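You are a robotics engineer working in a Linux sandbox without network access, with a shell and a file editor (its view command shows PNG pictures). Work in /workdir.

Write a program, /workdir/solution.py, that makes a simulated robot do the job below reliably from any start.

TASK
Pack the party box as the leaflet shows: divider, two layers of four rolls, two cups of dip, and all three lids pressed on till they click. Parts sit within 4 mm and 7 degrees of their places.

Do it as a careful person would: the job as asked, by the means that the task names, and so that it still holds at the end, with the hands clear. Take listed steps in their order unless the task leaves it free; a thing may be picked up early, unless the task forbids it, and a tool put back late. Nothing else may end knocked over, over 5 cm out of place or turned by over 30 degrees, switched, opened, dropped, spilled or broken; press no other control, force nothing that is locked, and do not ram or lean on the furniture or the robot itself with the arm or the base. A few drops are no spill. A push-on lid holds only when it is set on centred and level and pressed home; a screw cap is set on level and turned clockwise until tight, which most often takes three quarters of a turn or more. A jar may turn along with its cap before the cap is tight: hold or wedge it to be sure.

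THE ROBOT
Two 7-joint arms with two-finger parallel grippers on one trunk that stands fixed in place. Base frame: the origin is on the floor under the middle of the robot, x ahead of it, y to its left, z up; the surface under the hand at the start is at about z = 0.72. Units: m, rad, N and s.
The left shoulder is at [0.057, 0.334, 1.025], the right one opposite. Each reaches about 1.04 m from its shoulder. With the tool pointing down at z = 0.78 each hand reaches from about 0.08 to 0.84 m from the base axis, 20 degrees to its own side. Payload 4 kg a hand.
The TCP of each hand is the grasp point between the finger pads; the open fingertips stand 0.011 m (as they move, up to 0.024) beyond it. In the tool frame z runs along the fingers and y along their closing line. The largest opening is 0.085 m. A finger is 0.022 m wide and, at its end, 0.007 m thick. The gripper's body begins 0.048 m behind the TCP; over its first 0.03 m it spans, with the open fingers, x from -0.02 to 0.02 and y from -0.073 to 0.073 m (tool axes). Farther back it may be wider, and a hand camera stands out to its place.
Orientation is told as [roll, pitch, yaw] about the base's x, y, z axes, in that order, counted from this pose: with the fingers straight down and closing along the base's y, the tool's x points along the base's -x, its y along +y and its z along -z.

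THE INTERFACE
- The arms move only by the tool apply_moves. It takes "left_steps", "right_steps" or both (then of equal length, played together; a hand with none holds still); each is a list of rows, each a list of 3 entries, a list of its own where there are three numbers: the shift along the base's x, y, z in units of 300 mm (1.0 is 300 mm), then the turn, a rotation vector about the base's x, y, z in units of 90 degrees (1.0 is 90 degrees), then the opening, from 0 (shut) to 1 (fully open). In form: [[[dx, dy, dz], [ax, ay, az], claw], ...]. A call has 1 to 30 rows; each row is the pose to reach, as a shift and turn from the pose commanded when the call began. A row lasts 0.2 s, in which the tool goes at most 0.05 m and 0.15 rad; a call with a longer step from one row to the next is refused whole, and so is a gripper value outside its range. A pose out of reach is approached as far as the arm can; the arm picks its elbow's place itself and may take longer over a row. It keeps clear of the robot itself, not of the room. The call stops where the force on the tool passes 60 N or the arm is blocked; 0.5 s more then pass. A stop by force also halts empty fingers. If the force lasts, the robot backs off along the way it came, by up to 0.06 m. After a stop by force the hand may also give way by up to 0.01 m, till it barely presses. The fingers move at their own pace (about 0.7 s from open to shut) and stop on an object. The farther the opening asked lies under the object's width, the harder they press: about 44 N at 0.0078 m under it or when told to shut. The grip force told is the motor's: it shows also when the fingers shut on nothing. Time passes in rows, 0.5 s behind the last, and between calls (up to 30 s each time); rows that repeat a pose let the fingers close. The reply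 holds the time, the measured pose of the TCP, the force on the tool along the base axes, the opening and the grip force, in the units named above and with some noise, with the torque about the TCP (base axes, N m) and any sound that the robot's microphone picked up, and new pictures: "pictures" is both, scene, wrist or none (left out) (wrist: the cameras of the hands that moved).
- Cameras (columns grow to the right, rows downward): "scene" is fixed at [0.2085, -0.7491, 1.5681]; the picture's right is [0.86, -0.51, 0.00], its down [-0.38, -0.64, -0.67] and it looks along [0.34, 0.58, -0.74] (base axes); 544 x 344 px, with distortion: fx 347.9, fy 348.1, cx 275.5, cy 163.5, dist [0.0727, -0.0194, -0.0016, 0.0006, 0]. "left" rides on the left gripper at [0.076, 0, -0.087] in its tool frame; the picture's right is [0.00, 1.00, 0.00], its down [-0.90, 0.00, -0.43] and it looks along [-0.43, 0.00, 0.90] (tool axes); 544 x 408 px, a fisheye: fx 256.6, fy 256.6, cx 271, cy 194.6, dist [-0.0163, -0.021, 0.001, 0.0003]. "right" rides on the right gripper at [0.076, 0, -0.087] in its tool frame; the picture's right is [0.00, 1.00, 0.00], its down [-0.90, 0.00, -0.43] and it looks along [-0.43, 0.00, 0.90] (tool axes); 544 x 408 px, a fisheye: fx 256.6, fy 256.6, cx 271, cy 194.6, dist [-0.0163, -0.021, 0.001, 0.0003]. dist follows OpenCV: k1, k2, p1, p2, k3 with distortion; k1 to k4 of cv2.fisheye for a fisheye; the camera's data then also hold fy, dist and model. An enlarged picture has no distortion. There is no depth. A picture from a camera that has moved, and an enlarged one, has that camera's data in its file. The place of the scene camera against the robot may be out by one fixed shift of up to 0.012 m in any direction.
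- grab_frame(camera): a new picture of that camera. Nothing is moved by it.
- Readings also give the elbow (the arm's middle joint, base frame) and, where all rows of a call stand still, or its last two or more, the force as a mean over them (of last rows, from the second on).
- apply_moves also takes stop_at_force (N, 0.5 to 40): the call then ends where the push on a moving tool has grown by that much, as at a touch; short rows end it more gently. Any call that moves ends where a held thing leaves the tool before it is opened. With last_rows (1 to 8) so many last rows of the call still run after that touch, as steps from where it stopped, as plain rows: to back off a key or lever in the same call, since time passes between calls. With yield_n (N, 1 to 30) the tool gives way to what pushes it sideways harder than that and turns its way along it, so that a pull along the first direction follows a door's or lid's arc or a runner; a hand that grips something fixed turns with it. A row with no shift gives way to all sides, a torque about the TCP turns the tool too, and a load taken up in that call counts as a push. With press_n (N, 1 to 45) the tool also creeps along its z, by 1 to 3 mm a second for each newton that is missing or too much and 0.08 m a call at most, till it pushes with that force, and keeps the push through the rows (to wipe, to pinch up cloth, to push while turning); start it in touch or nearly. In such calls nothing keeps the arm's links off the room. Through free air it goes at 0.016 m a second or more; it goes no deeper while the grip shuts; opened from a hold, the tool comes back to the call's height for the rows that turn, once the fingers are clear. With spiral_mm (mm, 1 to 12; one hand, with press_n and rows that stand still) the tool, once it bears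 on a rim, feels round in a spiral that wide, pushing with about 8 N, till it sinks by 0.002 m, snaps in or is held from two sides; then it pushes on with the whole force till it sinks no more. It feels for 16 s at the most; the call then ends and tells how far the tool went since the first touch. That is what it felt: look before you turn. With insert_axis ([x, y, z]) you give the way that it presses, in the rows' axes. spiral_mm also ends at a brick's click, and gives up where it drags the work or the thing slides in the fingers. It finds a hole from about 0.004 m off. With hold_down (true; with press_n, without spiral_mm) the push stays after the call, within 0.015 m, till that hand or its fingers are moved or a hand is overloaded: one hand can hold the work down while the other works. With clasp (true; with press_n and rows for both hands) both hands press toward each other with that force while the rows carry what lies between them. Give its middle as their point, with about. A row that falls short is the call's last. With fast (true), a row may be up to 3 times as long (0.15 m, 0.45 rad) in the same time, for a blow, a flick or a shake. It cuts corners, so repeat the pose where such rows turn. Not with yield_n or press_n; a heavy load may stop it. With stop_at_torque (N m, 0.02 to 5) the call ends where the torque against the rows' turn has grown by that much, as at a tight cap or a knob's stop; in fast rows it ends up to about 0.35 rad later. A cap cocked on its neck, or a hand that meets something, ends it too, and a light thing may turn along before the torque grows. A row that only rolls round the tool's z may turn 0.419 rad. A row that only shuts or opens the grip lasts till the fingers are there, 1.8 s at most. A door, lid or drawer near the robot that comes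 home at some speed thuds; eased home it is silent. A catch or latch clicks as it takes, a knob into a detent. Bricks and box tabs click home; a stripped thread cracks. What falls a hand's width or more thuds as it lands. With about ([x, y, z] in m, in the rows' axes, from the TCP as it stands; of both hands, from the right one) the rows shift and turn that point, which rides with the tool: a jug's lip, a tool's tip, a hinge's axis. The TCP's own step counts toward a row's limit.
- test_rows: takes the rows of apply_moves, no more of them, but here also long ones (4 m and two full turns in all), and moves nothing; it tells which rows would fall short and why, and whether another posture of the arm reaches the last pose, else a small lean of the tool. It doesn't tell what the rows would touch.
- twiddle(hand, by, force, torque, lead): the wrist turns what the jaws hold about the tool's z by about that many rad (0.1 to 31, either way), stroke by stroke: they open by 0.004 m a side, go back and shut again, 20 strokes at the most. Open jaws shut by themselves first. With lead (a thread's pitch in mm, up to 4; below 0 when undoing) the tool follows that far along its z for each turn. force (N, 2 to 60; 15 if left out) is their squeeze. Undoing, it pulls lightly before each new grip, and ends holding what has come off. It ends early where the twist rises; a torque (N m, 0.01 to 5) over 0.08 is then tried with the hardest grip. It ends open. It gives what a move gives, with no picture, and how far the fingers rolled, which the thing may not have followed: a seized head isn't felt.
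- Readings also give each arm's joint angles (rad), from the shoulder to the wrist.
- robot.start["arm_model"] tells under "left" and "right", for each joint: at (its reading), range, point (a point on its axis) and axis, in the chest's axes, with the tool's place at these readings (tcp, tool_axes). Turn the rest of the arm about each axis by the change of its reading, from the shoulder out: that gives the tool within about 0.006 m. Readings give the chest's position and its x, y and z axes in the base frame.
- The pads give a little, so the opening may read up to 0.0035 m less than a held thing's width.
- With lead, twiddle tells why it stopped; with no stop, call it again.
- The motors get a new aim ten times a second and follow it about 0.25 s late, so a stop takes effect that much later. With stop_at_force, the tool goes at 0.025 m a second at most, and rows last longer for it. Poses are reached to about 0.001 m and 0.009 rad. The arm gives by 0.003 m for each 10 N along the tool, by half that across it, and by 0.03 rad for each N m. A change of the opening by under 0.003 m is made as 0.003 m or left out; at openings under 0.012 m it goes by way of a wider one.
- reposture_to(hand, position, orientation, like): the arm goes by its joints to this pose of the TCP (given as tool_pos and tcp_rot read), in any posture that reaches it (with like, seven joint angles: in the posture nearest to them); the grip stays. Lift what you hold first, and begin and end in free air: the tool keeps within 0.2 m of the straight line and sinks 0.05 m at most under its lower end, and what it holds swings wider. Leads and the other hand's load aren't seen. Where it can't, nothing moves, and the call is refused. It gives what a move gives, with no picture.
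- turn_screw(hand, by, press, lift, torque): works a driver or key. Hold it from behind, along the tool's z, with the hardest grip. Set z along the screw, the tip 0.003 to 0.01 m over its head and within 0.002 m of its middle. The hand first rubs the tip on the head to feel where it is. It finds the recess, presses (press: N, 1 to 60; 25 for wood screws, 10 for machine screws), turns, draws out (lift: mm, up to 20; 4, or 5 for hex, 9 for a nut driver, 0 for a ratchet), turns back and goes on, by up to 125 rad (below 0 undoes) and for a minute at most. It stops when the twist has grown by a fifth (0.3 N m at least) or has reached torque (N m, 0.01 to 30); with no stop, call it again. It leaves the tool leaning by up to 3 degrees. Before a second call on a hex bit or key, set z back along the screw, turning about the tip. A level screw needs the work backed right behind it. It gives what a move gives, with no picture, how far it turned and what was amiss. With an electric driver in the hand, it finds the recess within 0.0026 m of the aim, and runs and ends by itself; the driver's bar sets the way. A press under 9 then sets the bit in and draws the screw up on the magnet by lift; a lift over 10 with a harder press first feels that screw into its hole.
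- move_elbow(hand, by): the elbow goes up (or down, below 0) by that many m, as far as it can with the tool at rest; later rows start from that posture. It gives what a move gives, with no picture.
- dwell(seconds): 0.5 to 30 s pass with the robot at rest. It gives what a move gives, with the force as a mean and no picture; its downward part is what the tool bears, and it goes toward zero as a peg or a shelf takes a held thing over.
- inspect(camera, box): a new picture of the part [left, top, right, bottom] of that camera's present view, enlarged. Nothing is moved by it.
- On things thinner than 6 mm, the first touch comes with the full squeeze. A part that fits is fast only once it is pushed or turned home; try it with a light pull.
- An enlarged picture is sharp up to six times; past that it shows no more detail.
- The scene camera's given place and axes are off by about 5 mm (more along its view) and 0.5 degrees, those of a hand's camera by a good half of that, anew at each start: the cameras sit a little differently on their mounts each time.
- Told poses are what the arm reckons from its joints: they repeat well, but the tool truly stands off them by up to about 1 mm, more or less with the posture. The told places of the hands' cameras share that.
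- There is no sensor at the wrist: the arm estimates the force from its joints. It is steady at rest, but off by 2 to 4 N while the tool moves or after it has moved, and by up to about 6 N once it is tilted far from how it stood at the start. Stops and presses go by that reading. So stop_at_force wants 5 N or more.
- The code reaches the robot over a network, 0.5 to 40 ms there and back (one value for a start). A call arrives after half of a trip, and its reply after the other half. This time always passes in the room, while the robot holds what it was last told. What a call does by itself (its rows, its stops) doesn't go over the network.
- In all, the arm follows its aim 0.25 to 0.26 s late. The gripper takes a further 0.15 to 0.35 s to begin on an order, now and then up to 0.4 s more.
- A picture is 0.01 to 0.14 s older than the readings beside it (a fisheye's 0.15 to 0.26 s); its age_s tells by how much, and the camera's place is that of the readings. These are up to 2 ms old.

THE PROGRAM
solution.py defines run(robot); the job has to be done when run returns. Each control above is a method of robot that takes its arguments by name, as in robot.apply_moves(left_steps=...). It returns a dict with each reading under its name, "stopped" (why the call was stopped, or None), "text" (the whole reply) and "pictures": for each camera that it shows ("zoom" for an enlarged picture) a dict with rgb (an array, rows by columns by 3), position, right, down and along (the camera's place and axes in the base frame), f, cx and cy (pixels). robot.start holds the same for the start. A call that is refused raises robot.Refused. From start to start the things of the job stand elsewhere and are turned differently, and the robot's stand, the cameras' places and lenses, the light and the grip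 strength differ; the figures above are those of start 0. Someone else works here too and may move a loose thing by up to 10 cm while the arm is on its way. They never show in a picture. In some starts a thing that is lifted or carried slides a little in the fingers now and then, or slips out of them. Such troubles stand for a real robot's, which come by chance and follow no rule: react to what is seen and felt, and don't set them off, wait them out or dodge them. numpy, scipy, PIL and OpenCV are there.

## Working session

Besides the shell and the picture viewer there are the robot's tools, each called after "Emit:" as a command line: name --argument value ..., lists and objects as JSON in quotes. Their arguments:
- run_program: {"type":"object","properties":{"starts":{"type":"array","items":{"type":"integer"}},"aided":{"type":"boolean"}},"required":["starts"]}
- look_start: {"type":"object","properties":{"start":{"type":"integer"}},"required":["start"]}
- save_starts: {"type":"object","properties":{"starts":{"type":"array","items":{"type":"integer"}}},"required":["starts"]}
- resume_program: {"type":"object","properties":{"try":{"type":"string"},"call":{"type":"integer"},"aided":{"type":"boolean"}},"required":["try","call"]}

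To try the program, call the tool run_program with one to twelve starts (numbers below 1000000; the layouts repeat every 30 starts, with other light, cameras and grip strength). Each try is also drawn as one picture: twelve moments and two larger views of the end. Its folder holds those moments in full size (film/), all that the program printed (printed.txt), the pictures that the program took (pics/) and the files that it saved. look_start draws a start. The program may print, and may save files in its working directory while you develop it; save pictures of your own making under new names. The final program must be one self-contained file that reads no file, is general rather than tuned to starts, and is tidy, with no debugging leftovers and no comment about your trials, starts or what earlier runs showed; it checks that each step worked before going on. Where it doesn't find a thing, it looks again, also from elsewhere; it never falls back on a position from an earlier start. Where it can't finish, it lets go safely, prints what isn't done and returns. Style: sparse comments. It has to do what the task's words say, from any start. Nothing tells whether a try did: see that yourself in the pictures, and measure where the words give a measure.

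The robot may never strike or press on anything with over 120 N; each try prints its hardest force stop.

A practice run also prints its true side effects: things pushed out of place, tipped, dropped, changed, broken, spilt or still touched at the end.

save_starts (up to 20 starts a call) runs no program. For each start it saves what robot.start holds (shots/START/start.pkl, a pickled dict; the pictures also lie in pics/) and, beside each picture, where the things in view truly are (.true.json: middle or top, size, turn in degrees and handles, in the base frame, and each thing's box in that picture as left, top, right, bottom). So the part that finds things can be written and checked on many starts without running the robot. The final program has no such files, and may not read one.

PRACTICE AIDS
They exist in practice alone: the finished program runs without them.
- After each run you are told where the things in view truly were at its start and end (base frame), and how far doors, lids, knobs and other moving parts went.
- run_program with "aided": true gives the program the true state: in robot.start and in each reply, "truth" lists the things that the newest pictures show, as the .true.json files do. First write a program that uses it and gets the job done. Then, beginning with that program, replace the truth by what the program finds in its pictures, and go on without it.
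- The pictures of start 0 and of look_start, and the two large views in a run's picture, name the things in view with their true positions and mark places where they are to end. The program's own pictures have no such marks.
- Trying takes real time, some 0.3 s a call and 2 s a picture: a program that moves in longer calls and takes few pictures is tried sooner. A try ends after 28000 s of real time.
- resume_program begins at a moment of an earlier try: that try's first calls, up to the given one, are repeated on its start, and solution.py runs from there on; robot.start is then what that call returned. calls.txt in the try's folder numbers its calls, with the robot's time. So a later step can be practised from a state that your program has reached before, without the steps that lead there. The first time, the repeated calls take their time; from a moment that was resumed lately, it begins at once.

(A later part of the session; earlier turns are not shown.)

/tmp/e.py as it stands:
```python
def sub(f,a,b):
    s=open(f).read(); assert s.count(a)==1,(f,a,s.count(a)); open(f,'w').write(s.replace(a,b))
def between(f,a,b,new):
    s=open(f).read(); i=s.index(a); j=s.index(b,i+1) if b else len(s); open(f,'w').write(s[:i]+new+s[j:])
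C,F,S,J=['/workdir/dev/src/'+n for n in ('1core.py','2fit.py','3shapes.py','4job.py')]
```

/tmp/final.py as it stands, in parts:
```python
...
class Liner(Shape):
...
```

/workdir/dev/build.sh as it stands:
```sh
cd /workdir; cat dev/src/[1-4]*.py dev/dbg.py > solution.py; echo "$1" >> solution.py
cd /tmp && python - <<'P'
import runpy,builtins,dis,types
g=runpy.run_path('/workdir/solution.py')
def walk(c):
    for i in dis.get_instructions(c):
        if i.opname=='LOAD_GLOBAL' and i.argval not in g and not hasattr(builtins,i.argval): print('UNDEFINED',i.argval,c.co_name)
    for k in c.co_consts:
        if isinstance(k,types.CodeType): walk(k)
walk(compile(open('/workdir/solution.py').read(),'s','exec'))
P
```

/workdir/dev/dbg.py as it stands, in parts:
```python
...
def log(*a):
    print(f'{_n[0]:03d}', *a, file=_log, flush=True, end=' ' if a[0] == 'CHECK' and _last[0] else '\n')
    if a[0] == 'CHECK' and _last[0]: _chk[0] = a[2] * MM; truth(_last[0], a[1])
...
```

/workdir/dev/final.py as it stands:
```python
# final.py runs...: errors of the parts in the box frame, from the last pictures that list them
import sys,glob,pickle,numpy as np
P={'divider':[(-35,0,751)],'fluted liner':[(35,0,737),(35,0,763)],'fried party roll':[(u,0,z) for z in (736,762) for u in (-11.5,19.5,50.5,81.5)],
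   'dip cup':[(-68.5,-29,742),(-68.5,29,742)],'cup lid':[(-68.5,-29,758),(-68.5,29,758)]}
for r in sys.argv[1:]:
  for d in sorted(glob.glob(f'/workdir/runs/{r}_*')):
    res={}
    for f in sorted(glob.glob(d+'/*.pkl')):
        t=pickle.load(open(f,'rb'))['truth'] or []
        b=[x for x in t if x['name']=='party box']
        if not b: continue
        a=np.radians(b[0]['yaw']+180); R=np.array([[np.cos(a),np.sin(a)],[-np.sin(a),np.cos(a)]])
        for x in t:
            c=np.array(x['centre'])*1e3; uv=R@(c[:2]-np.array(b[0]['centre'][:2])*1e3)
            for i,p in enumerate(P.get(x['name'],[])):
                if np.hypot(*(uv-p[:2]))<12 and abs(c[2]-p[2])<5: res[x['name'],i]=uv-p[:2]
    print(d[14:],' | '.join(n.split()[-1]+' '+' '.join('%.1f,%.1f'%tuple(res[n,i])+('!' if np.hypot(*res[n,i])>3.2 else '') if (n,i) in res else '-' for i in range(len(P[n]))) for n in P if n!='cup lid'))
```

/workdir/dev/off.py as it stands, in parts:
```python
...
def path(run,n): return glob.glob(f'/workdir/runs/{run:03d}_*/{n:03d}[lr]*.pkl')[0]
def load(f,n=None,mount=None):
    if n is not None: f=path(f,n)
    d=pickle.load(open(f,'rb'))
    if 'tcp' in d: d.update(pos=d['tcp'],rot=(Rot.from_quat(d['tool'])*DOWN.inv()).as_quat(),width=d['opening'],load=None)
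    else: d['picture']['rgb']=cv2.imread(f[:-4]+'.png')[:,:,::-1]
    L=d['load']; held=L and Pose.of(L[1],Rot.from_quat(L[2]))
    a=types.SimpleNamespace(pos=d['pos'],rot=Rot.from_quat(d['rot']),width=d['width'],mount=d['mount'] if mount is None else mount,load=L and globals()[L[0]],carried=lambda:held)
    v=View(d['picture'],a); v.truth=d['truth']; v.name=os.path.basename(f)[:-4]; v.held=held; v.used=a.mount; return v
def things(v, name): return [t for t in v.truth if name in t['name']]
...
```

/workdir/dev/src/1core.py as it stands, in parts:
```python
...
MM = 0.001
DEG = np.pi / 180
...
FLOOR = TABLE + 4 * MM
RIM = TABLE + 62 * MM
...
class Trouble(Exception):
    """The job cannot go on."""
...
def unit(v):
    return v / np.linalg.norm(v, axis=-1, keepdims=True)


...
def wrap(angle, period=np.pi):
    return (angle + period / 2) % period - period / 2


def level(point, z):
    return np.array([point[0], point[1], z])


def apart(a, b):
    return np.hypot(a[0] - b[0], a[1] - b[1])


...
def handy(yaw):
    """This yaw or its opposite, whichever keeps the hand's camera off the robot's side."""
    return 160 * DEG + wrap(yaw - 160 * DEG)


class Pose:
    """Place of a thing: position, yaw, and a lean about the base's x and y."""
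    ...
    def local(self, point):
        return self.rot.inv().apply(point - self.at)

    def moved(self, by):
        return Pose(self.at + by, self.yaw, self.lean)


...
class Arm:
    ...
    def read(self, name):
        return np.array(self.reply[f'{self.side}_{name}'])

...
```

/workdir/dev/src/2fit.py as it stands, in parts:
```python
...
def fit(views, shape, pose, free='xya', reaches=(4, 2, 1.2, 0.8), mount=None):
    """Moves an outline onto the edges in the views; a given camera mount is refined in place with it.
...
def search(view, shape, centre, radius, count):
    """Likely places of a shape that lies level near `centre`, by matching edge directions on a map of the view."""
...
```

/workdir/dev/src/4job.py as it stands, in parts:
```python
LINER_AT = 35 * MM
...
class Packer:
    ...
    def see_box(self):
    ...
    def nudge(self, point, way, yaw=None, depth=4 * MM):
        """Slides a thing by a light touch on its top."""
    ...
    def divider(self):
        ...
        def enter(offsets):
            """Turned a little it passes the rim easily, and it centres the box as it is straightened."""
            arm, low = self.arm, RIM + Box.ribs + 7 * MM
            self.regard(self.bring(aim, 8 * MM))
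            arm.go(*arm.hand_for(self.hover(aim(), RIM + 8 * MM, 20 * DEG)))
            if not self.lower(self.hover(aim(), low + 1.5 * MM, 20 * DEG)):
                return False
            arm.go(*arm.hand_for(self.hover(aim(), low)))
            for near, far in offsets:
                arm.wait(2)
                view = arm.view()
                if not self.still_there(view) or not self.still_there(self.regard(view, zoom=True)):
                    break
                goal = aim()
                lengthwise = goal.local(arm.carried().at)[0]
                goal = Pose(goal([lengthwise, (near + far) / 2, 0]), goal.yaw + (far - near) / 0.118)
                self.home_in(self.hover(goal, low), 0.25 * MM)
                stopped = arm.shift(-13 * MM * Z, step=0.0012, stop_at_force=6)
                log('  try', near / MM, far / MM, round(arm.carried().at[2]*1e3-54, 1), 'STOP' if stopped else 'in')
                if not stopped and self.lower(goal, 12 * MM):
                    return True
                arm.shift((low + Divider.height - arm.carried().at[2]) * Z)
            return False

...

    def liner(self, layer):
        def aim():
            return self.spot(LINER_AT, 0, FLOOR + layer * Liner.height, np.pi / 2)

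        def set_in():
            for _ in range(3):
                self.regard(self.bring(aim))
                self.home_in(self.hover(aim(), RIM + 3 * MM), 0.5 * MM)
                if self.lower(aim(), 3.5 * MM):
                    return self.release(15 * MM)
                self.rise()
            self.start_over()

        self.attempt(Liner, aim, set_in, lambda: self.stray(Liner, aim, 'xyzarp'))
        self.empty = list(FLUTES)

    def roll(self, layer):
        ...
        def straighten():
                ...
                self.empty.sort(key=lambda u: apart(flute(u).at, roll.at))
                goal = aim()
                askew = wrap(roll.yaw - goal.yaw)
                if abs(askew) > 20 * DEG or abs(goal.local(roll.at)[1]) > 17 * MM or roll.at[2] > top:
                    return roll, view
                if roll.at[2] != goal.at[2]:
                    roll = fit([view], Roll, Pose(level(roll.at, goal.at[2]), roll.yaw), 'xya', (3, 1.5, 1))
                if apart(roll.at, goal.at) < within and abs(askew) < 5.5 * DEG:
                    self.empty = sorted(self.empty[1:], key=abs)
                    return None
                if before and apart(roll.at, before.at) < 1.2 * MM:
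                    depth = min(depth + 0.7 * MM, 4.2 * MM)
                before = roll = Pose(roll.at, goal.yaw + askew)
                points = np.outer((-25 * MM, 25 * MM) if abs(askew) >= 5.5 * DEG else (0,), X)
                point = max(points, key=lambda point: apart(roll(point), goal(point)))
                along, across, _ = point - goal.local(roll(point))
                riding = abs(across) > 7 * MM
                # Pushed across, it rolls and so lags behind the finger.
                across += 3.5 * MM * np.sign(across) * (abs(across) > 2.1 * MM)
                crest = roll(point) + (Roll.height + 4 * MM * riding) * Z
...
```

```bash
cd /workdir; python dev/final.py 060 | cut -c1-200; grep -H -E "SHORT|blocked|SLIP|MISSING" runs/060*/log.txt | cut -c6-260; for d in runs/060_*; do echo -n "$(basename $d):$(grep -c '  try' $d/log.txt) "; done; echo; grep -E "CHECK liner|lowered| box " runs/060_start88/log.txt | cut -c1-140 | head; grep -E "CHECK liner" runs/060_start86/log.txt
```

```text
060_start120 divider 0.6,-0.8 | liner 0.2,-0.3 1.2,-0.4 | roll 0.3,-0.6 0.6,-0.5 -0.0,0.9 2.1,-0.2 -0.5,0.5 -0.5,-1.3 -0.1,-0.1 -0.9,0.2 | cup 0.2,-1.9 1.5,-0.6
060_start129 divider -0.1,-0.2 | liner 1.1,0.1 1.1,1.1 | roll 0.5,0.6 0.5,-0.0 -0.4,1.4 1.6,0.6 0.5,-0.4 -0.6,-2.0 -1.4,0.4 -1.3,0.8 | cup 1.9,-0.6 -0.0,0.6
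060_start84 divider 0.0,-0.0 | liner 1.0,0.0 -1.0,-1.0 | roll -0.5,-0.0 1.5,0.0 0.5,0.0 -0.5,0.0 -2.5,-0.0 -0.5,0.0 -1.5,1.0 -0.5,1.0 | cup 0.5,-1.0 0.5,-0.0
060_start86 divider -1.0,1.0 | liner 0.0,3.0 -1.0,3.0 | roll -0.5,1.0 -1.5,-1.0 -1.5,1.0 1.5,2.0 0.5,-1.0 -0.5,0.0 -1.5,0.0 -1.5,2.0 | cup 0.5,-2.0 -0.5,-0.0
060_start87 divider 0.0,-0.0 | liner 0.0,-1.0 -1.0,1.0 | roll -0.5,-0.0 1.5,-2.0 0.5,-1.0 1.5,0.0 -0.5,-1.0 -0.5,-1.0 -1.5,0.0 -1.5,0.0 | cup 0.5,-1.0 0.5,-0.0
060_start88 divider 0.0,-0.0 | liner 1.0,1.0 -3.0,2.0! | roll 0.5,-1.0 0.5,1.0 0.5,2.0 0.5,0.0 -0.5,1.0 -2.5,-1.0 -1.5,1.0 -2.5,2.0! | cup 0.5,-1.0 0.5,-0.0
060_start89 divider -0.1,0.2 | liner 1.0,0.9 0.1,-0.2 | roll -1.5,-0.7 -1.5,-0.1 -0.5,0.6 -1.4,0.2 -0.5,0.4 0.5,0.0 -1.4,-0.4 -2.5,1.1 | cup 0.0,-1.6 0.9,-0.5
060_start90 divider 0.8,0.2 | liner 0.2,-0.3 -0.8,-0.2 | roll 0.3,-0.6 0.7,0.5 -0.3,-1.1 -1.0,-0.8 0.1,-2.6 -1.3,0.8 -1.3,-1.0 -1.9,0.3 | cup 0.3,-0.9 0.6,0.5
060_start91 divider -0.1,0.6 | liner 0.2,-1.5 0.1,0.4 | roll -1.5,0.1 0.7,-1.6 -1.3,-0.6 1.7,-0.2 0.4,1.2 -0.4,-0.7 -2.5,1.4 -1.3,0.6 | cup 0.4,-0.8 -0.7,0.2
060_start92 divider -1.0,-1.0 | liner 0.0,0.0 0.0,-1.0 | roll 0.5,-0.0 -0.5,0.0 -1.5,-1.0 1.5,0.0 0.5,-1.0 -0.5,0.0 -0.5,-1.0 -1.5,0.0 | cup 0.5,-1.0 -0.5,-0.0
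060_start93 divider 0.0,-1.0 | liner -1.0,1.0 1.0,0.0 | roll -2.5,-1.0 -0.5,-3.0 -0.5,0.0 0.5,0.0 0.5,-0.0 -0.5,-1.0 -0.5,0.0 -1.5,0.0 | cup 0.5,-1.0 -0.5,-0.0
060_start94 divider -0.1,-0.4 | liner 0.1,0.4 -1.9,0.3 | roll 1.4,1.3 -1.5,0.3 0.6,0.6 1.7,-0.2 -1.6,1.1 -1.5,0.3 -0.5,1.5 -1.4,1.6 | cup 0.5,-1.8 -0.6,-0.8
060_start120/log.txt:116 SHORT right [1. 0. 6.] 0 ght_elbow: [0.3288, -0.1957, 1.319]
060_start84/log.txt:024 SLIP liner [ 0.5168 -0.3451  0.8277] True
060_start84/log.txt:053 SLIP liner [ 0.517  -0.4944  0.7993] False
060_start84/log.txt:128 SHORT right [0. 0. 6.] 0 [0.2319, -0.1769, 1.377]
060_start86/log.txt:088 SLIP cup lid [ 0.4179 -0.028   0.7777] False
060_start90/log.txt:110 SHORT right [-0. -0.  6.] 0 0.3238, -0.1768, 1.315]
060_start92/log.txt:118 SHORT right [ 0. -0.  6.] 0 .237, -0.1761, 1.374]
060_start120:2 060_start129:3 060_start84:1 060_start86:2 060_start87:1 060_start88:1 060_start89:2 060_start90:1 060_start91:2 060_start92:1 060_start93:3 060_start94:3 
000 == finding the box 0.0
001 sighted box 1 [[533.8 -176.6 784.2 a90.3 s1.00]]
019 lowered -1.7 [-0.4  0.5 -0.3] False
021 lowered -0.0 [-0.4 -0.2  7.8] False
026 lowered 0.4 [-0.9 -1.   3. ] False
027 CHECK liner [ 34.6   0.  -32.6] [-0.5 -0.5 -0. ] 0.92 true (34 1 -45 a0 t0)
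040   box [-1.03  0.2 ] -0.02 0.8
049 lowered 0.2 [-0.8 -1.7  3.5] False
050 CHECK liner [34.7  0.2 -6.2] [-0.2  0.1 -0.1] 0.99 true (36 1 -45 a0 t0) (35 0 -19 a0 t0)
053   box [ 1.08 -0.74] 0.01 0.93
029 CHECK liner [ 34.5   0.2 -32.6] [-0.4  0.2  0.1] 0.96 true (35 0 -45 a0 t0)
054 CHECK liner [34.7  0.  -6.2] [-0.2  0.1 -0.4] 0.96 true (35 3 -45 a0 t0) (34 0 -19 a0 t0)
```

```bash
cd /workdir; cat > dev/track.py <<'E'
# track.py dirs: moments at which a liner in the box moves
import sys,glob,pickle,os,numpy as np
for d in sys.argv[1:]:
    L=[l.rstrip() for l in open(d+'/log.txt')]
    last={}; pn=0
    for f in sorted(glob.glob(d+'/*.pkl')):
        t=pickle.load(open(f,'rb'))['truth'] or []
        b=[x for x in t if x['name']=='party box']
        if not b: continue
        a=np.radians(b[0]['yaw']+180); R=np.array([[np.cos(a),np.sin(a)],[-np.sin(a),np.cos(a)]])
        n=int(os.path.basename(f)[:3])
        for x in t:
            if x['name']!='fluted liner': continue
            c=np.array(x['centre'])*1e3; uv=R@(c[:2]-np.array(b[0]['centre'][:2])*1e3)-(35,0); k=round(c[2])
            if np.hypot(*uv)>10 or k not in (737,763): continue
            if k in last and np.hypot(*(uv-last[k][0]))>1.6:
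                print(d[5:],k,last[k][1],'->',n,np.round(last[k][0],1),np.round(uv,1),' | '.join(' '.join(l[4:].split())[:48] for l in L if last[k][1]<=int(l[:3])<n and any(w in l for w in('nudge','lay','==','STOP','lowered','push','release')))[:230])
            last[k]=uv,n
E
python dev/track.py runs/060_* runs/056_* runs/055_*
```

```text
060_start129 737 46 -> 47 [0.1 0.2] [-2.  -0.7] nudge [-6. -4.5] touch -2.0 False [-0.1 0.8 3.5]
060_start129 737 48 -> 49 [-2.  -0.7] [ 0.  -0.8] nudge [ 6.6 -0.3] touch -1.6 False [-0.8 1.5 3.2Traceback (most recent call last):
  File "/workdir/dev/track.py", line 17, in <module>
    print(d[5:],k,last[k][1],'->',n,np.round(last[k][0],1),np.round(uv,1),' | '.join(' '.join(l[4:].split())[:48] for l in L if last[k][1]<=int(l[:3])<n and any(w in l for w in('nudge','lay','==','STOP','lowered','push','release')))[:230])
                                                                          ~~~~~~~~~~^^^^^^^^^^^^^^^^^^^^^^^^^^^^^^^^^^^^^^^^^^^^^^^^^^^^^^^^^^^^^^^^^^^^^^^^^^^^^^^^^^^^^^^^^^^^^^^^^^^^^^^^^^^^^^^^^^^^^^^^^^^^^^^^^^^^^^^^^^^^^^^^^^^^
  File "/workdir/dev/track.py", line 17, in <genexpr>
    print(d[5:],k,last[k][1],'->',n,np.round(last[k][0],1),np.round(uv,1),' | '.join(' '.join(l[4:].split())[:48] for l in L if last[k][1]<=int(l[:3])<n and any(w in l for w in('nudge','lay','==','STOP','lowered','push','release')))[:230])
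                                                                                                                                            ~~~^^^^^^^
ValueError: invalid literal for int() with base 10: 'rig'
```

```bash
cd /workdir; sed -i "s/L=\[l.rstrip() for l in open(d+'\/log.txt')\]/L=[l.rstrip() for l in open(d+'\/log.txt') if l[:3].isdigit()]/" dev/track.py; python dev/track.py runs/060_* runs/056_* runs/055_* | cut -c1-220
```

```text
060_start129 737 46 -> 47 [0.1 0.2] [-2.  -0.7] nudge [-6. -4.5] touch -2.0 False [-0.1 0.8 3.5]
060_start129 737 48 -> 49 [-2.  -0.7] [ 0.  -0.8] nudge [ 6.6 -0.3] touch -1.6 False [-0.8 1.5 3.2
060_start84 763 64 -> 65 [0. 1.] [-1. -1.] nudge [-1.4 -2.4] touch -1.9 False [-0.3 -0.6 2.
060_start86 737 34 -> 35 [-1.  0.] [0. 3.] nudge [2. 3.1] touch -1.6 False [-1. -1.4 1.9]
060_start86 763 59 -> 60 [-1.  0.] [0. 3.] nudge [0.5 3.5] touch -1.8 False [-1.2 -1.2 2.6]
060_start88 763 53 -> 54 [0. 0.] [-2.  0.] lay [19.2 -1.8 6.7]
060_start88 763 55 -> 56 [-2.  0.] [-2.  2.] nudge [5.8 2.3] touch -2.1 False [2.8 0. 2.1]
060_start93 763 55 -> 56 [-1.  1.] [-3.  1.] lay [19.3 -1.2 5.9]
060_start93 763 57 -> 58 [-3.  1.] [1. 0.] nudge [ 7.2 -0.8] touch -1.9 False [0.9 0.2 1.1]
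060_start94 763 57 -> 58 [0.1 0.4] [-2.9  0.2] nudge [-5.7 -0.9] touch -1.9 False [-0.5 0.9 2.4
056_start81 737 48 -> 49 [0. 0.] [-1. -2.] nudge [-1.8 -2.8] touch -2.2 False [2.4 0.3 2.8]
056_start84 763 73 -> 74 [0. 1.] [-2. -3.] nudge [-2.5 -6.1] touch -1.9 False [1. 0.2 2.3]
055_start61 737 32 -> 33 [0. 0.] [ 1. -2.] nudge [ 0.5 -3.4] touch -1.8 False [-0.5 -0.1 1.
055_start67 737 86 -> 87 [ 1.1 -0.1] [ 1.  -1.8] release [-68.6 -30.1 -22.5] [-0.1 -0.2]
055_start68 737 34 -> 35 [ 0.  -0.2] [ 0.9 -2.3] nudge [-2.5 -2.6] touch -2.0 False [-0.1 -1.4 2.
055_start70 763 57 -> 58 [ 0.1 -0.2] [ 0.2 -2.2] nudge [-0.9 -2.8] touch -1.9 False [ 1.2 -1.2 3.
055_start71 763 180 -> 181 [0.  0.8] [ 0.  -0.8] push -1.8 [-3.5 -1.3 17.8] True
```

```bash
cd /workdir; ls runs/060_start88/film runs/060_start88 | grep -v -E "^[0-9]{3}[lr]" | tr '\n' ' '; python -c "
import cv2
im=cv2.imread('runs/060_start88/film.png'); print(im.shape)
h=im.shape[0]; cv2.imwrite('pics/m.png',im[int(h*0.55):])"
```

```text
runs/060_start88: calls.txt film film.png log.txt pics printed.txt solution.py  runs/060_start88/film: 00_0s.png 01_45s.png 02_74s.png 03_114s.png 04_158s.png 05_196s.png 06_272s.png 07_340s.png 08_465s.png 09_638s.png 10_708s.png 11_800s.png (1000, 1280, 3)
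```

View /workdir/pics/m.png

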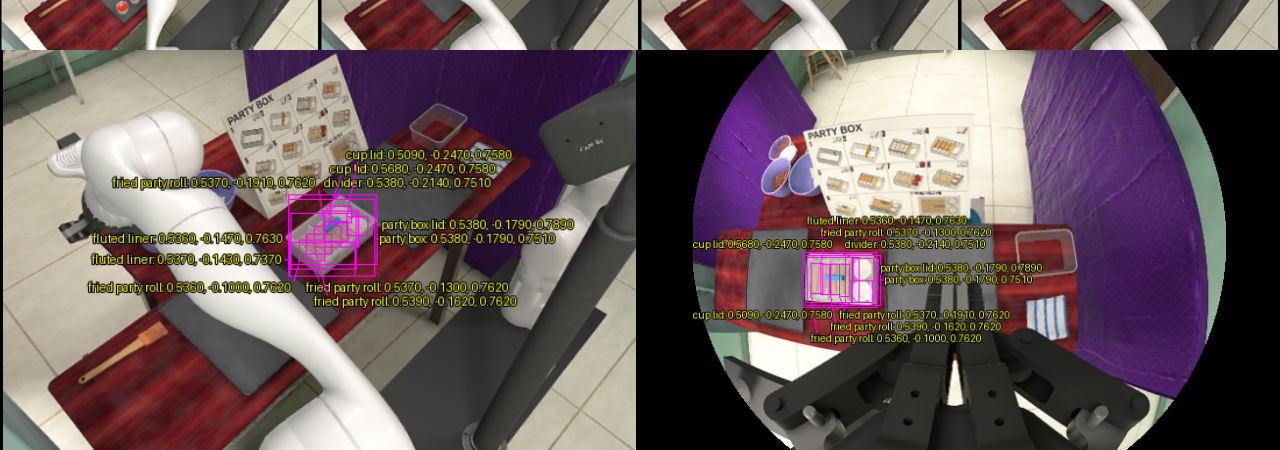

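View /workdir/start0/pics/000_scene.png

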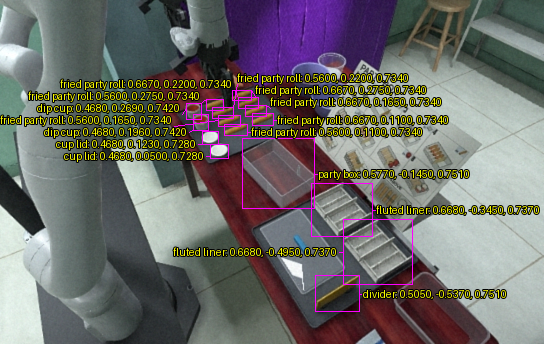

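```bash
cd /workdir; cat > /tmp/a.py <<'E'
exec(open('/workdir/dev/off.py').read())
import re
from multiprocessing import Pool
def one(d):
    out=[]; layer=0
    for l in open(d+'/log.txt'):
        m=re.search(r'== roll . of layer (.)',l)
        if m: layer=int(m[1])
        if 'CHECK roll' not in l: continue
        f=glob.glob(f'{d}/{l[:3]}[lr]_*.pkl')[0]; v=load(f)
        b=[t for t in v.truth if t['name']=='party box']
        z=FLOOR+layer*Liner.height
        t=[t for t in things(v,'liner') if abs(t['centre'][2]+0.013-z)<0.003 and b and apart(t['centre'],b[0]['centre'])<0.05]
        if not t: continue
        tb=Pose(level(b[0]['centre'],RIM),(b[0]['yaw']+180)*DEG)
        box=fit([v],Box,tb,'xya',(3,1.5,1))
        goal=Pose(level(box([LINER_AT,0,0]),z),handy(box.yaw+np.pi/2))
        p=fit([v],Liner,goal,'xya',(4,2.5,1.5,1))
        out.append(np.r_[layer,p.score,box.local(p.at)[:2]*1e3-(35,0),tb.local(np.array(t[0]['centre']))[:2]*1e3-(35,0),(p.yaw-goal.yaw)/DEG])
    return out
ds=sorted(glob.glob('/workdir/runs/060_*')+glob.glob('/workdir/runs/055_*'))
with Pool(4) as P: R=P.map(one,ds)
a=np.vstack([r for r in R if r])
for layer in (1,2):
    k=a[a[:,0]==layer]; e=k[:,2:4]-k[:,4:6]
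    print(layer,len(k),'score',np.percentile(k[:,1],[0,5,50]).round(2),'bias',e.mean(0).round(2),'sd',e.std(0).round(2),'max',np.abs(e).max(0).round(1),'yaw',np.abs(k[:,6]).max().round(1),'drift>',[(t,int((np.hypot(k[:,2],k[:,3])>t).sum())) for t in (1,1.4,1.8,2.5)], 'mean',k[:,2:4].mean(0).round(2))
print(a[np.hypot(a[:,4],a[:,5])>2.4].round(1)[::2])
E
nproc; python /tmp/a.py
```

```text
2
1 127 score [0.76 0.81 0.9 ] bias [0.22 0.02] sd [0.4  0.42] max [1.1 0.9] yaw 0.6 drift> [(1, 41), (1.4, 26), (1.8, 14), (2.5, 3)] mean [0.12 0.06]
2 113 score [0.47 0.79 0.93] bias [ 0.22 -0.01] sd [0.41 0.48] max [1. 1.] yaw 0.4 drift> [(1, 52), (1.4, 31), (1.8, 18), (2.5, 0)] mean [-0.04  0.26]
[[ 1.   0.9  0.4 -1.9  0.9 -2.3  0. ]
 [ 1.   0.8  0.7 -2.   0.9 -2.3  0. ]
 [ 1.   0.9  0.4  2.6  0.   3.  -0.1]
 [ 1.   0.9  0.3  2.3  0.   3.  -0.1]
 [ 2.   0.9  0.   2.3  0.   3.  -0.3]
 [ 2.   1.   0.1  2.3  0.   3.  -0.3]
 [ 2.   1.  -2.   1.2 -2.   2.  -0.1]
 [ 2.   1.  -2.2  0.8 -3.   1.  -0.1]
 [ 2.   1.  -2.4  0.1 -2.9  0.2 -0.1]
 [ 2.   1.  -2.1 -0.  -2.9  0.2 -0.1]]
```

```bash
cd /workdir; cp dev/src/*.py dev/old/src_ctx10a/; cat > /tmp/a.py <<'E'
exec(open('/tmp/e.py').read())
sub(J,"""    def liner(self, layer):
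        def aim():
            return self.spot(LINER_AT, 0, FLOOR + layer * Liner.height, np.pi / 2)
""","""    def liner_spot(self, layer):
        return self.spot(LINER_AT, 0, FLOOR + layer * Liner.height, np.pi / 2)

    def drift(self, layer, view):
        \"\"\"How far a liner has been dragged along by its rolls.\"\"\"
        spot = self.liner_spot(layer)
        liner = fit([view], Liner, spot, 'xya', (4, 2.5, 1.5, 1))
        log('  drift', np.round(self.box.rot.inv().apply(liner.at - spot.at)[:2] / MM, 1), round(liner.score, 2))
        return (liner.at - spot.at) * (liner.score > 0.6)

    def square(self, layer, drift):
        \"\"\"Slides a liner back by its middle wall.\"\"\"
        for within in np.array([1.5, 1.5, 2, 3]) * MM:
            if np.linalg.norm(drift) < within:
                return
            spot = self.liner_spot(layer)
            self.nudge(spot.at + drift, -drift - 0.4 * MM * unit(drift), spot.yaw)
            drift = self.drift(layer, self.see_box())
        if np.linalg.norm(drift) > 3.8 * MM:
            raise Trouble('a liner does not stay in its place')

    def liner(self, layer):
        def aim():
            return self.liner_spot(layer)
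""")
sub(J,"""                goal = aim()
                askew = wrap(roll.yaw - goal.yaw)
""","""                drift = self.drift(layer, view)
                goal = aim().moved(drift)
                askew = wrap(roll.yaw - goal.yaw)
""")
sub(J,"""                    self.empty = sorted(self.empty[1:], key=abs)
                    return None
                if before and apart(roll.at, before.at) < 1.2 * MM:
""","""                    self.empty = sorted(self.empty[1:], key=abs)
                    return self.square(layer, drift)
                if before and apart(roll.at, before.at) < 1.2 * MM:
""")
E
python /tmp/a.py; bash dev/build.sh "SKIP=('cup','box lid')"
```

```text
(no output)
```

Emit:
run_program --starts '[86,88,93,94,129,81]' --aided true

```text
start 86: the program ran to its end; ended at 567 s after 433 calls; force stops 0; side effects: none; picture: runs/061_start86/film.png
truly, at the start (base frame, m): party box middle [0.535, -0.28, 0.751], turned -90.0 degrees; divider middle [0.455, -0.687, 0.751], turned -90.0 degrees; fluted liner middle [0.618, -0.495, 0.737], turned -90.0 degrees; fried party roll middle [0.617, 0.125, 0.734], turned 0.0 degrees; fried party roll middle [0.617, 0.07, 0.734], turned 0.0 degrees; fried party roll middle [0.617, 0.015, 0.734], turned 0.0 degrees; fried party roll middle [0.617, -0.04, 0.734], turned 0.0 degrees; fluted liner middle [0.618, -0.645, 0.737], turned -90.0 degrees; fried party roll middle [0.51, 0.125, 0.734], turned 0.0 degrees; fried party roll middle [0.51, 0.07, 0.734], turned 0.0 degrees; fried party roll middle [0.51, 0.015, 0.734], turned 0.0 degrees; fried party roll middle [0.51, -0.04, 0.734], turned 0.0 degrees; dip cup middle [0.418, 0.119, 0.742], turned -90.0 degrees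; dip cup middle [0.418, 0.046, 0.742], turned -90.0 degrees; cup lid middle [0.418, -0.027, 0.728], turned -90.0 degrees; cup lid middle [0.418, -0.1, 0.728], turned -90.0 degrees
truly, at the end (base frame, m): party box middle [0.536, -0.28, 0.751], turned -90.0 degrees; divider middle [0.536, -0.315, 0.751], turned -90.0 degrees; fluted liner middle [0.536, -0.244, 0.737], turned -90.0 degrees; fried party roll middle [0.537, -0.291, 0.762], turned 0.0 degrees; fried party roll middle [0.539, -0.231, 0.762], turned 0.0 degrees; fried party roll middle [0.537, -0.291, 0.736], turned 0.0 degrees; fried party roll middle [0.536, -0.23, 0.736], turned -1.0 degrees; fluted liner middle [0.536, -0.245, 0.763], turned -90.0 degrees; fried party roll middle [0.534, -0.198, 0.762], turned 0.0 degrees; fried party roll middle [0.535, -0.259, 0.762], turned 0.0 degrees; fried party roll middle [0.537, -0.199, 0.736], turned 0.0 degrees; fried party roll middle [0.538, -0.26, 0.736], turned 0.0 degrees; dip cup middle [0.418, 0.119, 0.742], turned -90.0 degrees; dip cup middle [0.418, 0.046, 0.742], turned -90.0 degrees; cup lid middle [0.418, -0.027, 0.728], turned -90.0 degrees; cup lid middle [0.418, -0.1, 0.728], turned -90.0 degrees
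The box is packed and all three lids clicked.

start 88: the program ran to its end; ended at 506 s after 385 calls; force stops 0; side effects: none; picture: runs/061_start88/film.png
truly, at the start (base frame, m): party box middle [0.535, -0.18, 0.751], turned -90.0 degrees; divider middle [0.461, -0.575, 0.751], turned -88.0 degrees; fluted liner middle [0.617, -0.377, 0.737], turned -88.0 degrees; fried party roll middle [0.614, 0.235, 0.734], turned 1.0 degrees; fried party roll middle [0.615, 0.18, 0.734], turned 1.0 degrees; fried party roll middle [0.615, 0.125, 0.734], turned 1.0 degrees; fried party roll middle [0.616, 0.07, 0.734], turned 1.0 degrees; fluted liner middle [0.622, -0.527, 0.737], turned -88.0 degrees; fried party roll middle [0.507, 0.234, 0.734], turned 1.0 degrees; fried party roll middle [0.508, 0.179, 0.734], turned 1.0 degrees; fried party roll middle [0.508, 0.124, 0.734], turned 1.0 degrees; fried party roll middle [0.509, 0.069, 0.734], turned 1.0 degrees; dip cup middle [0.415, 0.226, 0.742], turned -89.0 degrees; dip cup middle [0.416, 0.153, 0.742], turned -89.0 degrees; cup lid middle [0.417, 0.08, 0.728], turned -89.0 degrees; cup lid middle [0.418, 0.007, 0.728], turned -89.0 degrees
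truly, at the end (base frame, m): party box middle [0.536, -0.18, 0.751], turned -90.0 degrees; divider middle [0.536, -0.215, 0.751], turned -90.0 degrees; fluted liner middle [0.536, -0.146, 0.737], turned -90.0 degrees; fried party roll middle [0.534, -0.191, 0.762], turned 1.0 degrees; fried party roll middle [0.536, -0.13, 0.762], turned 0.0 degrees; fried party roll middle [0.536, -0.16, 0.762], turned 0.0 degrees; fluted liner middle [0.534, -0.145, 0.763], turned -90.0 degrees; fried party roll middle [0.535, -0.1, 0.762], turned 0.0 degrees; dip cup middle [0.415, 0.226, 0.742], turned -89.0 degrees; dip cup middle [0.416, 0.153, 0.742], turned -89.0 degrees; cup lid middle [0.417, 0.08, 0.728], turned -89.0 degrees; cup lid middle [0.418, 0.007, 0.728], turned -89.0 degrees; party box lid middle [0.455, -0.425, 0.737], turned -88.0 degrees
The box is packed and all three lids clicked.

start 93: the program ran to its end; ended at 634 s after 477 calls; force stops 0; side effects: none; picture: runs/061_start93/film.png
truly, at the start (base frame, m): party box middle [0.385, -0.13, 0.751], turned -90.0 degrees; divider middle [0.307, -0.529, 0.751], turned -88.0 degrees; fluted liner middle [0.464, -0.332, 0.737], turned -88.0 degrees; fried party roll middle [0.458, 0.274, 0.734], turned 1.0 degrees; fried party roll middle [0.459, 0.219, 0.734], turned 1.0 degrees; fried party roll middle [0.46, 0.164, 0.734], turned 1.0 degrees; fried party roll middle [0.461, 0.109, 0.734], turned 1.0 degrees; fluted liner middle [0.468, -0.482, 0.737], turned -88.0 degrees; fried party roll middle [0.351, 0.273, 0.734], turned 1.0 degrees; fried party roll middle [0.352, 0.218, 0.734], turned 1.0 degrees; fried party roll middle [0.353, 0.163, 0.734], turned 1.0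 degrees; fried party roll middle [0.354, 0.108, 0.734], turned 1.0 degrees; dip cup middle [0.259, 0.266, 0.742], turned -89.0 degrees; dip cup middle [0.26, 0.193, 0.742], turned -89.0 degrees; cup lid middle [0.261, 0.12, 0.728], turned -89.0 degrees; cup lid middle [0.262, 0.047, 0.728], turned -89.0 degrees
truly, at the end (base frame, m): party box middle [0.386, -0.13, 0.751], turned -90.0 degrees; divider middle [0.386, -0.165, 0.751], turned -90.0 degrees; fluted liner middle [0.387, -0.096, 0.737], turned -90.0 degrees; fried party roll middle [0.387, -0.051, 0.762], turned 0.0 degrees; fried party roll middle [0.388, -0.112, 0.762], turned 0.0 degrees; fluted liner middle [0.385, -0.095, 0.763], turned -90.0 degrees; fried party roll middle [0.386, -0.08, 0.762], turned 0.0 degrees; fried party roll middle [0.385, -0.142, 0.762], turned 0.0 degrees; dip cup middle [0.259, 0.266, 0.742], turned -89.0 degrees; dip cup middle [0.26, 0.193, 0.742], turned -89.0 degrees; cup lid middle [0.261, 0.12, 0.728], turned -89.0 degrees; cup lid middle [0.262, 0.047, 0.728], turned -89.0 degrees; party box lid middle [0.302, -0.379, 0.737], turned -88.0 degrees
The box is packed and all three lids clicked.

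start 94: the program ran to its end; ended at 570 s after 432 calls; force stops 0; side effects: none; picture: runs/061_start94/film.png
truly, at the start (base frame, m): party box middle [0.522, -0.181, 0.751], turned -94.0 degrees; divider middle [0.455, -0.587, 0.751], turned -90.0 degrees; fluted liner middle [0.618, -0.395, 0.737], turned -90.0 degrees; fried party roll middle [0.601, 0.216, 0.734], turned 2.0 degrees; fried party roll middle [0.603, 0.161, 0.734], turned 2.0 degrees; fried party roll middle [0.605, 0.106, 0.734], turned 2.0 degrees; fried party roll middle [0.607, 0.051, 0.734], turned 2.0 degrees; fluted liner middle [0.618, -0.545, 0.737], turned -90.0 degrees; fried party roll middle [0.494, 0.212, 0.734], turned 2.0 degrees; fried party roll middle [0.496, 0.157, 0.734], turned 2.0 degrees; fried party roll middle [0.498, 0.102, 0.734], turned 2.0 degrees; fried party roll middle [0.5, 0.047, 0.734], turned 2.0 degrees; dip cup middle [0.402, 0.203, 0.742], turned -88.0 degrees; dip cup middle [0.405, 0.13, 0.742], turned -88.0 degrees; cup lid middle [0.408, 0.057, 0.728], turned -88.0 degrees; cup lid middle [0.41, -0.016, 0.728], turned -88.0 degrees
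truly, at the end (base frame, m): party box middle [0.523, -0.182, 0.751], turned -94.0 degrees; divider middle [0.521, -0.216, 0.751], turned -94.0 degrees; fluted liner middle [0.526, -0.147, 0.763], turned -94.0 degrees; fried party roll middle [0.523, -0.193, 0.762], turned -4.0 degrees; fried party roll middle [0.529, -0.101, 0.762], turned -4.0 degrees; fried party roll middle [0.525, -0.131, 0.762], turned -4.0 degrees; fluted liner middle [0.526, -0.146, 0.737], turned -94.0 degrees; fried party roll middle [0.525, -0.163, 0.762], turned -4.0 degrees; dip cup middle [0.402, 0.203, 0.742], turned -88.0 degrees; dip cup middle [0.405, 0.13, 0.742], turned -88.0 degrees; cup lid middle [0.408, 0.057, 0.728], turned -88.0 degrees; cup lid middle [0.41, -0.016, 0.728], turned -88.0 degrees; party box lid middle [0.455, -0.437, 0.737], turned -90.0 degrees
The box is packed and all three lids clicked.

start 129: the program ran to its end; ended at 510 s after 374 calls; force stops 0; side effects: none; picture: runs/061_start129/film.png
truly, at the start (base frame, m): party box middle [0.522, -0.188, 0.751], turned -87.0 degrees; divider middle [0.455, -0.587, 0.751], turned -90.0 degrees; fluted liner middle [0.618, -0.395, 0.737], turned -90.0 degrees; fried party roll middle [0.603, 0.234, 0.734], turned 0.0 degrees; fried party roll middle [0.603, 0.179, 0.734], turned 0.0 degrees; fried party roll middle [0.603, 0.124, 0.734], turned 0.0 degrees; fried party roll middle [0.603, 0.069, 0.734], turned 0.0 degrees; fluted liner middle [0.618, -0.545, 0.737], turned -90.0 degrees; fried party roll middle [0.496, 0.234, 0.734], turned 0.0 degrees; fried party roll middle [0.496, 0.179, 0.734], turned 0.0 degrees; fried party roll middle [0.496, 0.124, 0.734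], turned 0.0 degrees; fried party roll middle [0.496, 0.069, 0.734], turned 0.0 degrees; dip cup middle [0.404, 0.227, 0.742], turned -90.0 degrees; dip cup middle [0.404, 0.154, 0.742], turned -90.0 degrees; cup lid middle [0.404, 0.081, 0.728], turned -90.0 degrees; cup lid middle [0.405, 0.008, 0.728], turned -90.0 degrees
truly, at the end (base frame, m): party box middle [0.522, -0.188, 0.751], turned -87.0 degrees; divider middle [0.524, -0.223, 0.751], turned -87.0 degrees; fluted liner middle [0.52, -0.152, 0.737], turned -87.0 degrees; fried party roll middle [0.524, -0.2, 0.762], turned 4.0 degrees; fried party roll middle [0.52, -0.137, 0.762], turned 2.0 degrees; fried party roll middle [0.522, -0.167, 0.762], turned 3.0 degrees; fluted liner middle [0.52, -0.153, 0.763], turned -87.0 degrees; fried party roll middle [0.518, -0.107, 0.762], turned 3.0 degrees; dip cup middle [0.404, 0.227, 0.742], turned -90.0 degrees; dip cup middle [0.404, 0.154, 0.742], turned -90.0 degrees; cup lid middle [0.404, 0.081, 0.728], turned -90.0 degrees; cup lid middle [0.405, 0.008, 0.728], turned -90.0 degrees; party box lid middle [0.455, -0.437, 0.737], turned -90.0 degrees
The box is packed and all three lids clicked.

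start 81: the program ran to its end; ended at 650 s after 480 calls; force stops 0; side effects: none; picture: runs/061_start81/film.png
truly, at the start (base frame, m): party box middle [0.457, -0.192, 0.751], turned -90.0 degrees; divider middle [0.405, -0.587, 0.751], turned -90.0 degrees; fluted liner middle [0.568, -0.395, 0.737], turned -90.0 degrees; fried party roll middle [0.56, 0.231, 0.734], turned 0.0 degrees; fried party roll middle [0.56, 0.176, 0.734], turned 0.0 degrees; fried party roll middle [0.56, 0.121, 0.734], turned 0.0 degrees; fried party roll middle [0.559, 0.066, 0.734], turned 0.0 degrees; fluted liner middle [0.568, -0.545, 0.737], turned -90.0 degrees; fried party roll middle [0.453, 0.232, 0.734], turned 0.0 degrees; fried party roll middle [0.453, 0.177, 0.734], turned 0.0 degrees; fried party roll middle [0.453, 0.122, 0.734], turned 0.0 degrees; fried party roll middle [0.452, 0.067, 0.734], turned 0.0 degrees; dip cup middle [0.361, 0.227, 0.742], turned -90.0 degrees; dip cup middle [0.361, 0.154, 0.742], turned -90.0 degrees; cup lid middle [0.36, 0.081, 0.728], turned -90.0 degrees; cup lid middle [0.36, 0.008, 0.728], turned -90.0 degrees
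truly, at the end (base frame, m): party box middle [0.459, -0.192, 0.751], turned -90.0 degrees; divider middle [0.459, -0.227, 0.751], turned -90.0 degrees; fluted liner middle [0.459, -0.159, 0.737], turned -90.0 degrees; fried party roll middle [0.458, -0.203, 0.762], turned 0.0 degrees; fried party roll middle [0.458, -0.112, 0.762], turned 0.0 degrees; fluted liner middle [0.458, -0.156, 0.763], turned -90.0 degrees; fried party roll middle [0.459, -0.142, 0.762], turned 1.0 degrees; fried party roll middle [0.461, -0.173, 0.762], turned 1.0 degrees; dip cup middle [0.361, 0.227, 0.742], turned -90.0 degrees; dip cup middle [0.361, 0.154, 0.742], turned -90.0 degrees; cup lid middle [0.36, 0.081, 0.728], turned -90.0 degrees; cup lid middle [0.36, 0.008, 0.728], turned -90.0 degrees; party box lid middle [0.405, -0.437, 0.737], turned -90.0 degrees
The box is packed and all three lids clicked.
```

```bash
cd /workdir; python dev/final.py 061 | cut -c1-150; for d in runs/061_*; do echo "## $d"; python - $d/log.txt <<'P'
import sys,re
cur=[]
def flush():
    if any('nudge' in c for c in cur): print(' '.join(cur)[:330])
for l in open(sys.argv[1]):
    l=' '.join(l[4:].split())
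    if l.startswith('=='): flush(); cur=[l[3:].replace('roll ','r').replace(' of layer ','/').split()[0]]
    if l.startswith('drift'): cur.append('D'+re.search(r'\[[^\]]*\]',l)[0])
    if l.startswith('CHECK roll'): cur.append('R'+re.search(r'\[[^\]]*\]',l)[0].rsplit(' ',2)[0].rstrip()+']')
    if l.startswith('nudge'): cur.append('nudge'+re.search(r'\[[^\]]*\]',l)[0]+('!' if 'True' in l else ''))
flush()
P
done
```

```text
061_start129 divider -0.1,-0.2 | liner 1.1,0.1 0.1,0.2 | roll -0.5,0.6 0.5,-0.0 -1.5,-0.6 2.6,-0.4 -0.6,-1.4 1.5,-1.1 0.5,-0.7 -0.4,-0.2 | cup - -
061_start81 divider 0.0,-0.0 | liner -2.0,0.0 1.0,1.0 | roll -3.5,1.0! -3.5,0.0! -3.5,0.0! -0.5,1.0 0.5,1.0 -0.5,-2.0 -0.5,0.0 -1.5,1.0 | cup - -
061_start86 divider 0.0,-0.0 | liner 1.0,0.0 0.0,0.0 | roll 0.5,-1.0 0.5,-2.0 -0.5,0.0 -0.5,-1.0 0.5,-1.0 1.5,1.0 -1.5,-3.0! 0.5,2.0 | cup - -
061_start88 divider 0.0,-0.0 | liner -1.0,0.0 0.0,2.0 | roll 0.5,1.0 -1.5,0.0 -0.5,1.0 0.5,0.0 0.5,2.0 0.5,0.0 -0.5,0.0 -1.5,1.0 | cup - -
061_start93 divider 0.0,-0.0 | liner -1.0,-1.0 0.0,1.0 | roll 0.5,-0.0 -1.5,-2.0 -0.5,-2.0 -3.5,0.0! -0.5,1.0 -1.5,-2.0 -0.5,0.0 -2.5,-1.0 | cup - -
061_start94 divider 0.9,-0.4 | liner 1.1,-0.5 0.1,-0.6 | roll 0.5,0.2 0.5,0.4 0.6,0.6 2.8,-1.1 0.5,-0.8 -0.4,-0.7 0.5,1.6 -0.3,-0.3 | cup - -
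## runs/061_start129
r1/1 R[ 19.4 2.6] D[0.3 0.1] nudge[ 0.4 -2.5] R[ 19.7 0.8] D[ 0.4 -0. ]
## runs/061_start81
r1/1 R[ 16. 1.1] D[-2. 0.7] nudge[ 2.4 -0.8]! D[-2. 0.7] nudge[ 2.4 -0.8]! D[-2. 0.5] nudge[ 2.4 -0.5]! D[-1.9 0.4]
r2/1 R[ 51.2 0.8] D[-1.9 0.6] nudge[-6.1 -0.1] R[ 47.1 0.6] D[-2.1 0.4] nudge[ 2.5 -0.4]! D[-2. 0.6] nudge[ 2.4 -0.7]! D[-2. 0.3] nudge[ 2.4 -0.3]! D[-1.8 0.4]
r3/1 R[ 80.8 0.8] D[-1.9 0.3] nudge[ 2.3 -0.4]! D[-1.7 0.6] nudge[ 2.1 -0.7]! D[-1.8 0.4]
r4/1 R[-14.7 1.1] D[-2. 0.5] nudge[ 2.4 -0.6]! D[-1.9 0.3] nudge[ 2.3 -0.3]! D[-1.8 0.4]
r1/2 R[ 19.2 -3.2] D[ 0.4 -0.1] nudge[0.6 3.1] R[ 19.2 -1.1] D[0.4 1.8]
r2/2 R[ 51. 0.8] D[1.1 1.9] nudge[-1.3 -2.2]! D[1.2 1.6] nudge[-1.5 -1.9]! D[1.1 1.6]
r3/2 R[ 84.7 2.1] D[0.8 1.2] nudge[-5.9 -0.8] R[ 80.5 1.7] D[0.8 1.1]
## runs/061_start86
r2/2 R[ 48.6 -3.] D[-0.4 0.2] nudge[1.5 3.2] R[ 48.9 -0.7] D[-0.1 2.2] nudge[1.5 2.9] R[ 49. -0.6] D[0. 2.5] nudge[1.5 3.1] R[ 49. -0.4] D[0.1 2.6] nudge[1.6 2.9] R[ 49. -0.3] D[0. 2.6] nudge[1.5 2.9] R[ 49.1 -0.3] D[0.1 2.6] nudge[-0.1 -3. ] D[0.1 0.7]
## runs/061_start88
r1/1 R[ 18.2 2.7] D[-0.9 -0. ] nudge[ 0.4 -2.7] R[ 18.3 0.3] D[-0.9 0. ]
r1/2 R[ 20.4 -3.3] D[ 0.6 -0.3] nudge[-0.2 3. ] R[ 20.8 0.3] D[0.4 1.2]
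## runs/061_start93
r1/1 R[ 17.3 -2.4] D[-1.1 0.3] nudge[1.1 2.7] R[ 18.1 0.4] D[-1.1 0.2]
r3/1 R[ 82.8 0.9] D[-1. 0.4] nudge[-5.8 -0.5] R[ 79.2 1.1] D[-0.9 0.4]
r4/1 R[-10.2 1.6] D[-0.9 0.3] nudge[-5.7 -1.3] R[-10.4 0.8] D[-1.1 -0.3]
r1/2 R[ 22.5 -3.] D[0.9 0.5] nudge[-5.6 3.5] R[ 19.5 -0.3] D[1.1 2.7] nudge[1.1 3. ] R[ 19.6 -0.2] D[1.1 2.7] nudge[1. 2.9] R[ 19.6 -0.3] D[1.1 2.6] nudge[1. 2.9] R[ 19.8 0.5] D[1. 2.7] nudge[-1.1 -3.1]! D[0.7 2.2] nudge[-0.9 -2.6]! D[0.9 1.8] nudge[-1.1 -2.2]! D[0.7 1.3]
## runs/061_start94
r1/1 R[ 20.2 3.2] D[-0.3 0. ] nudge[-1. -3.2] R[ 19.3 0.6] D[-0.3 -0. ]
r2/2 R[ 50.3 2.6] D[0.4 0. ] nudge[ 0.6 -2.6] R[ 51.1 0.2] D[ 1.1 -2.3] nudge[ 0.5 -2.5] R[ 51.1 -0.1] D[ 1.1 -2.4] nudge[-1.3 2.7]! D[ 0.8 -1.4] nudge[-1. 1.8] D[0.3 0.1]
```

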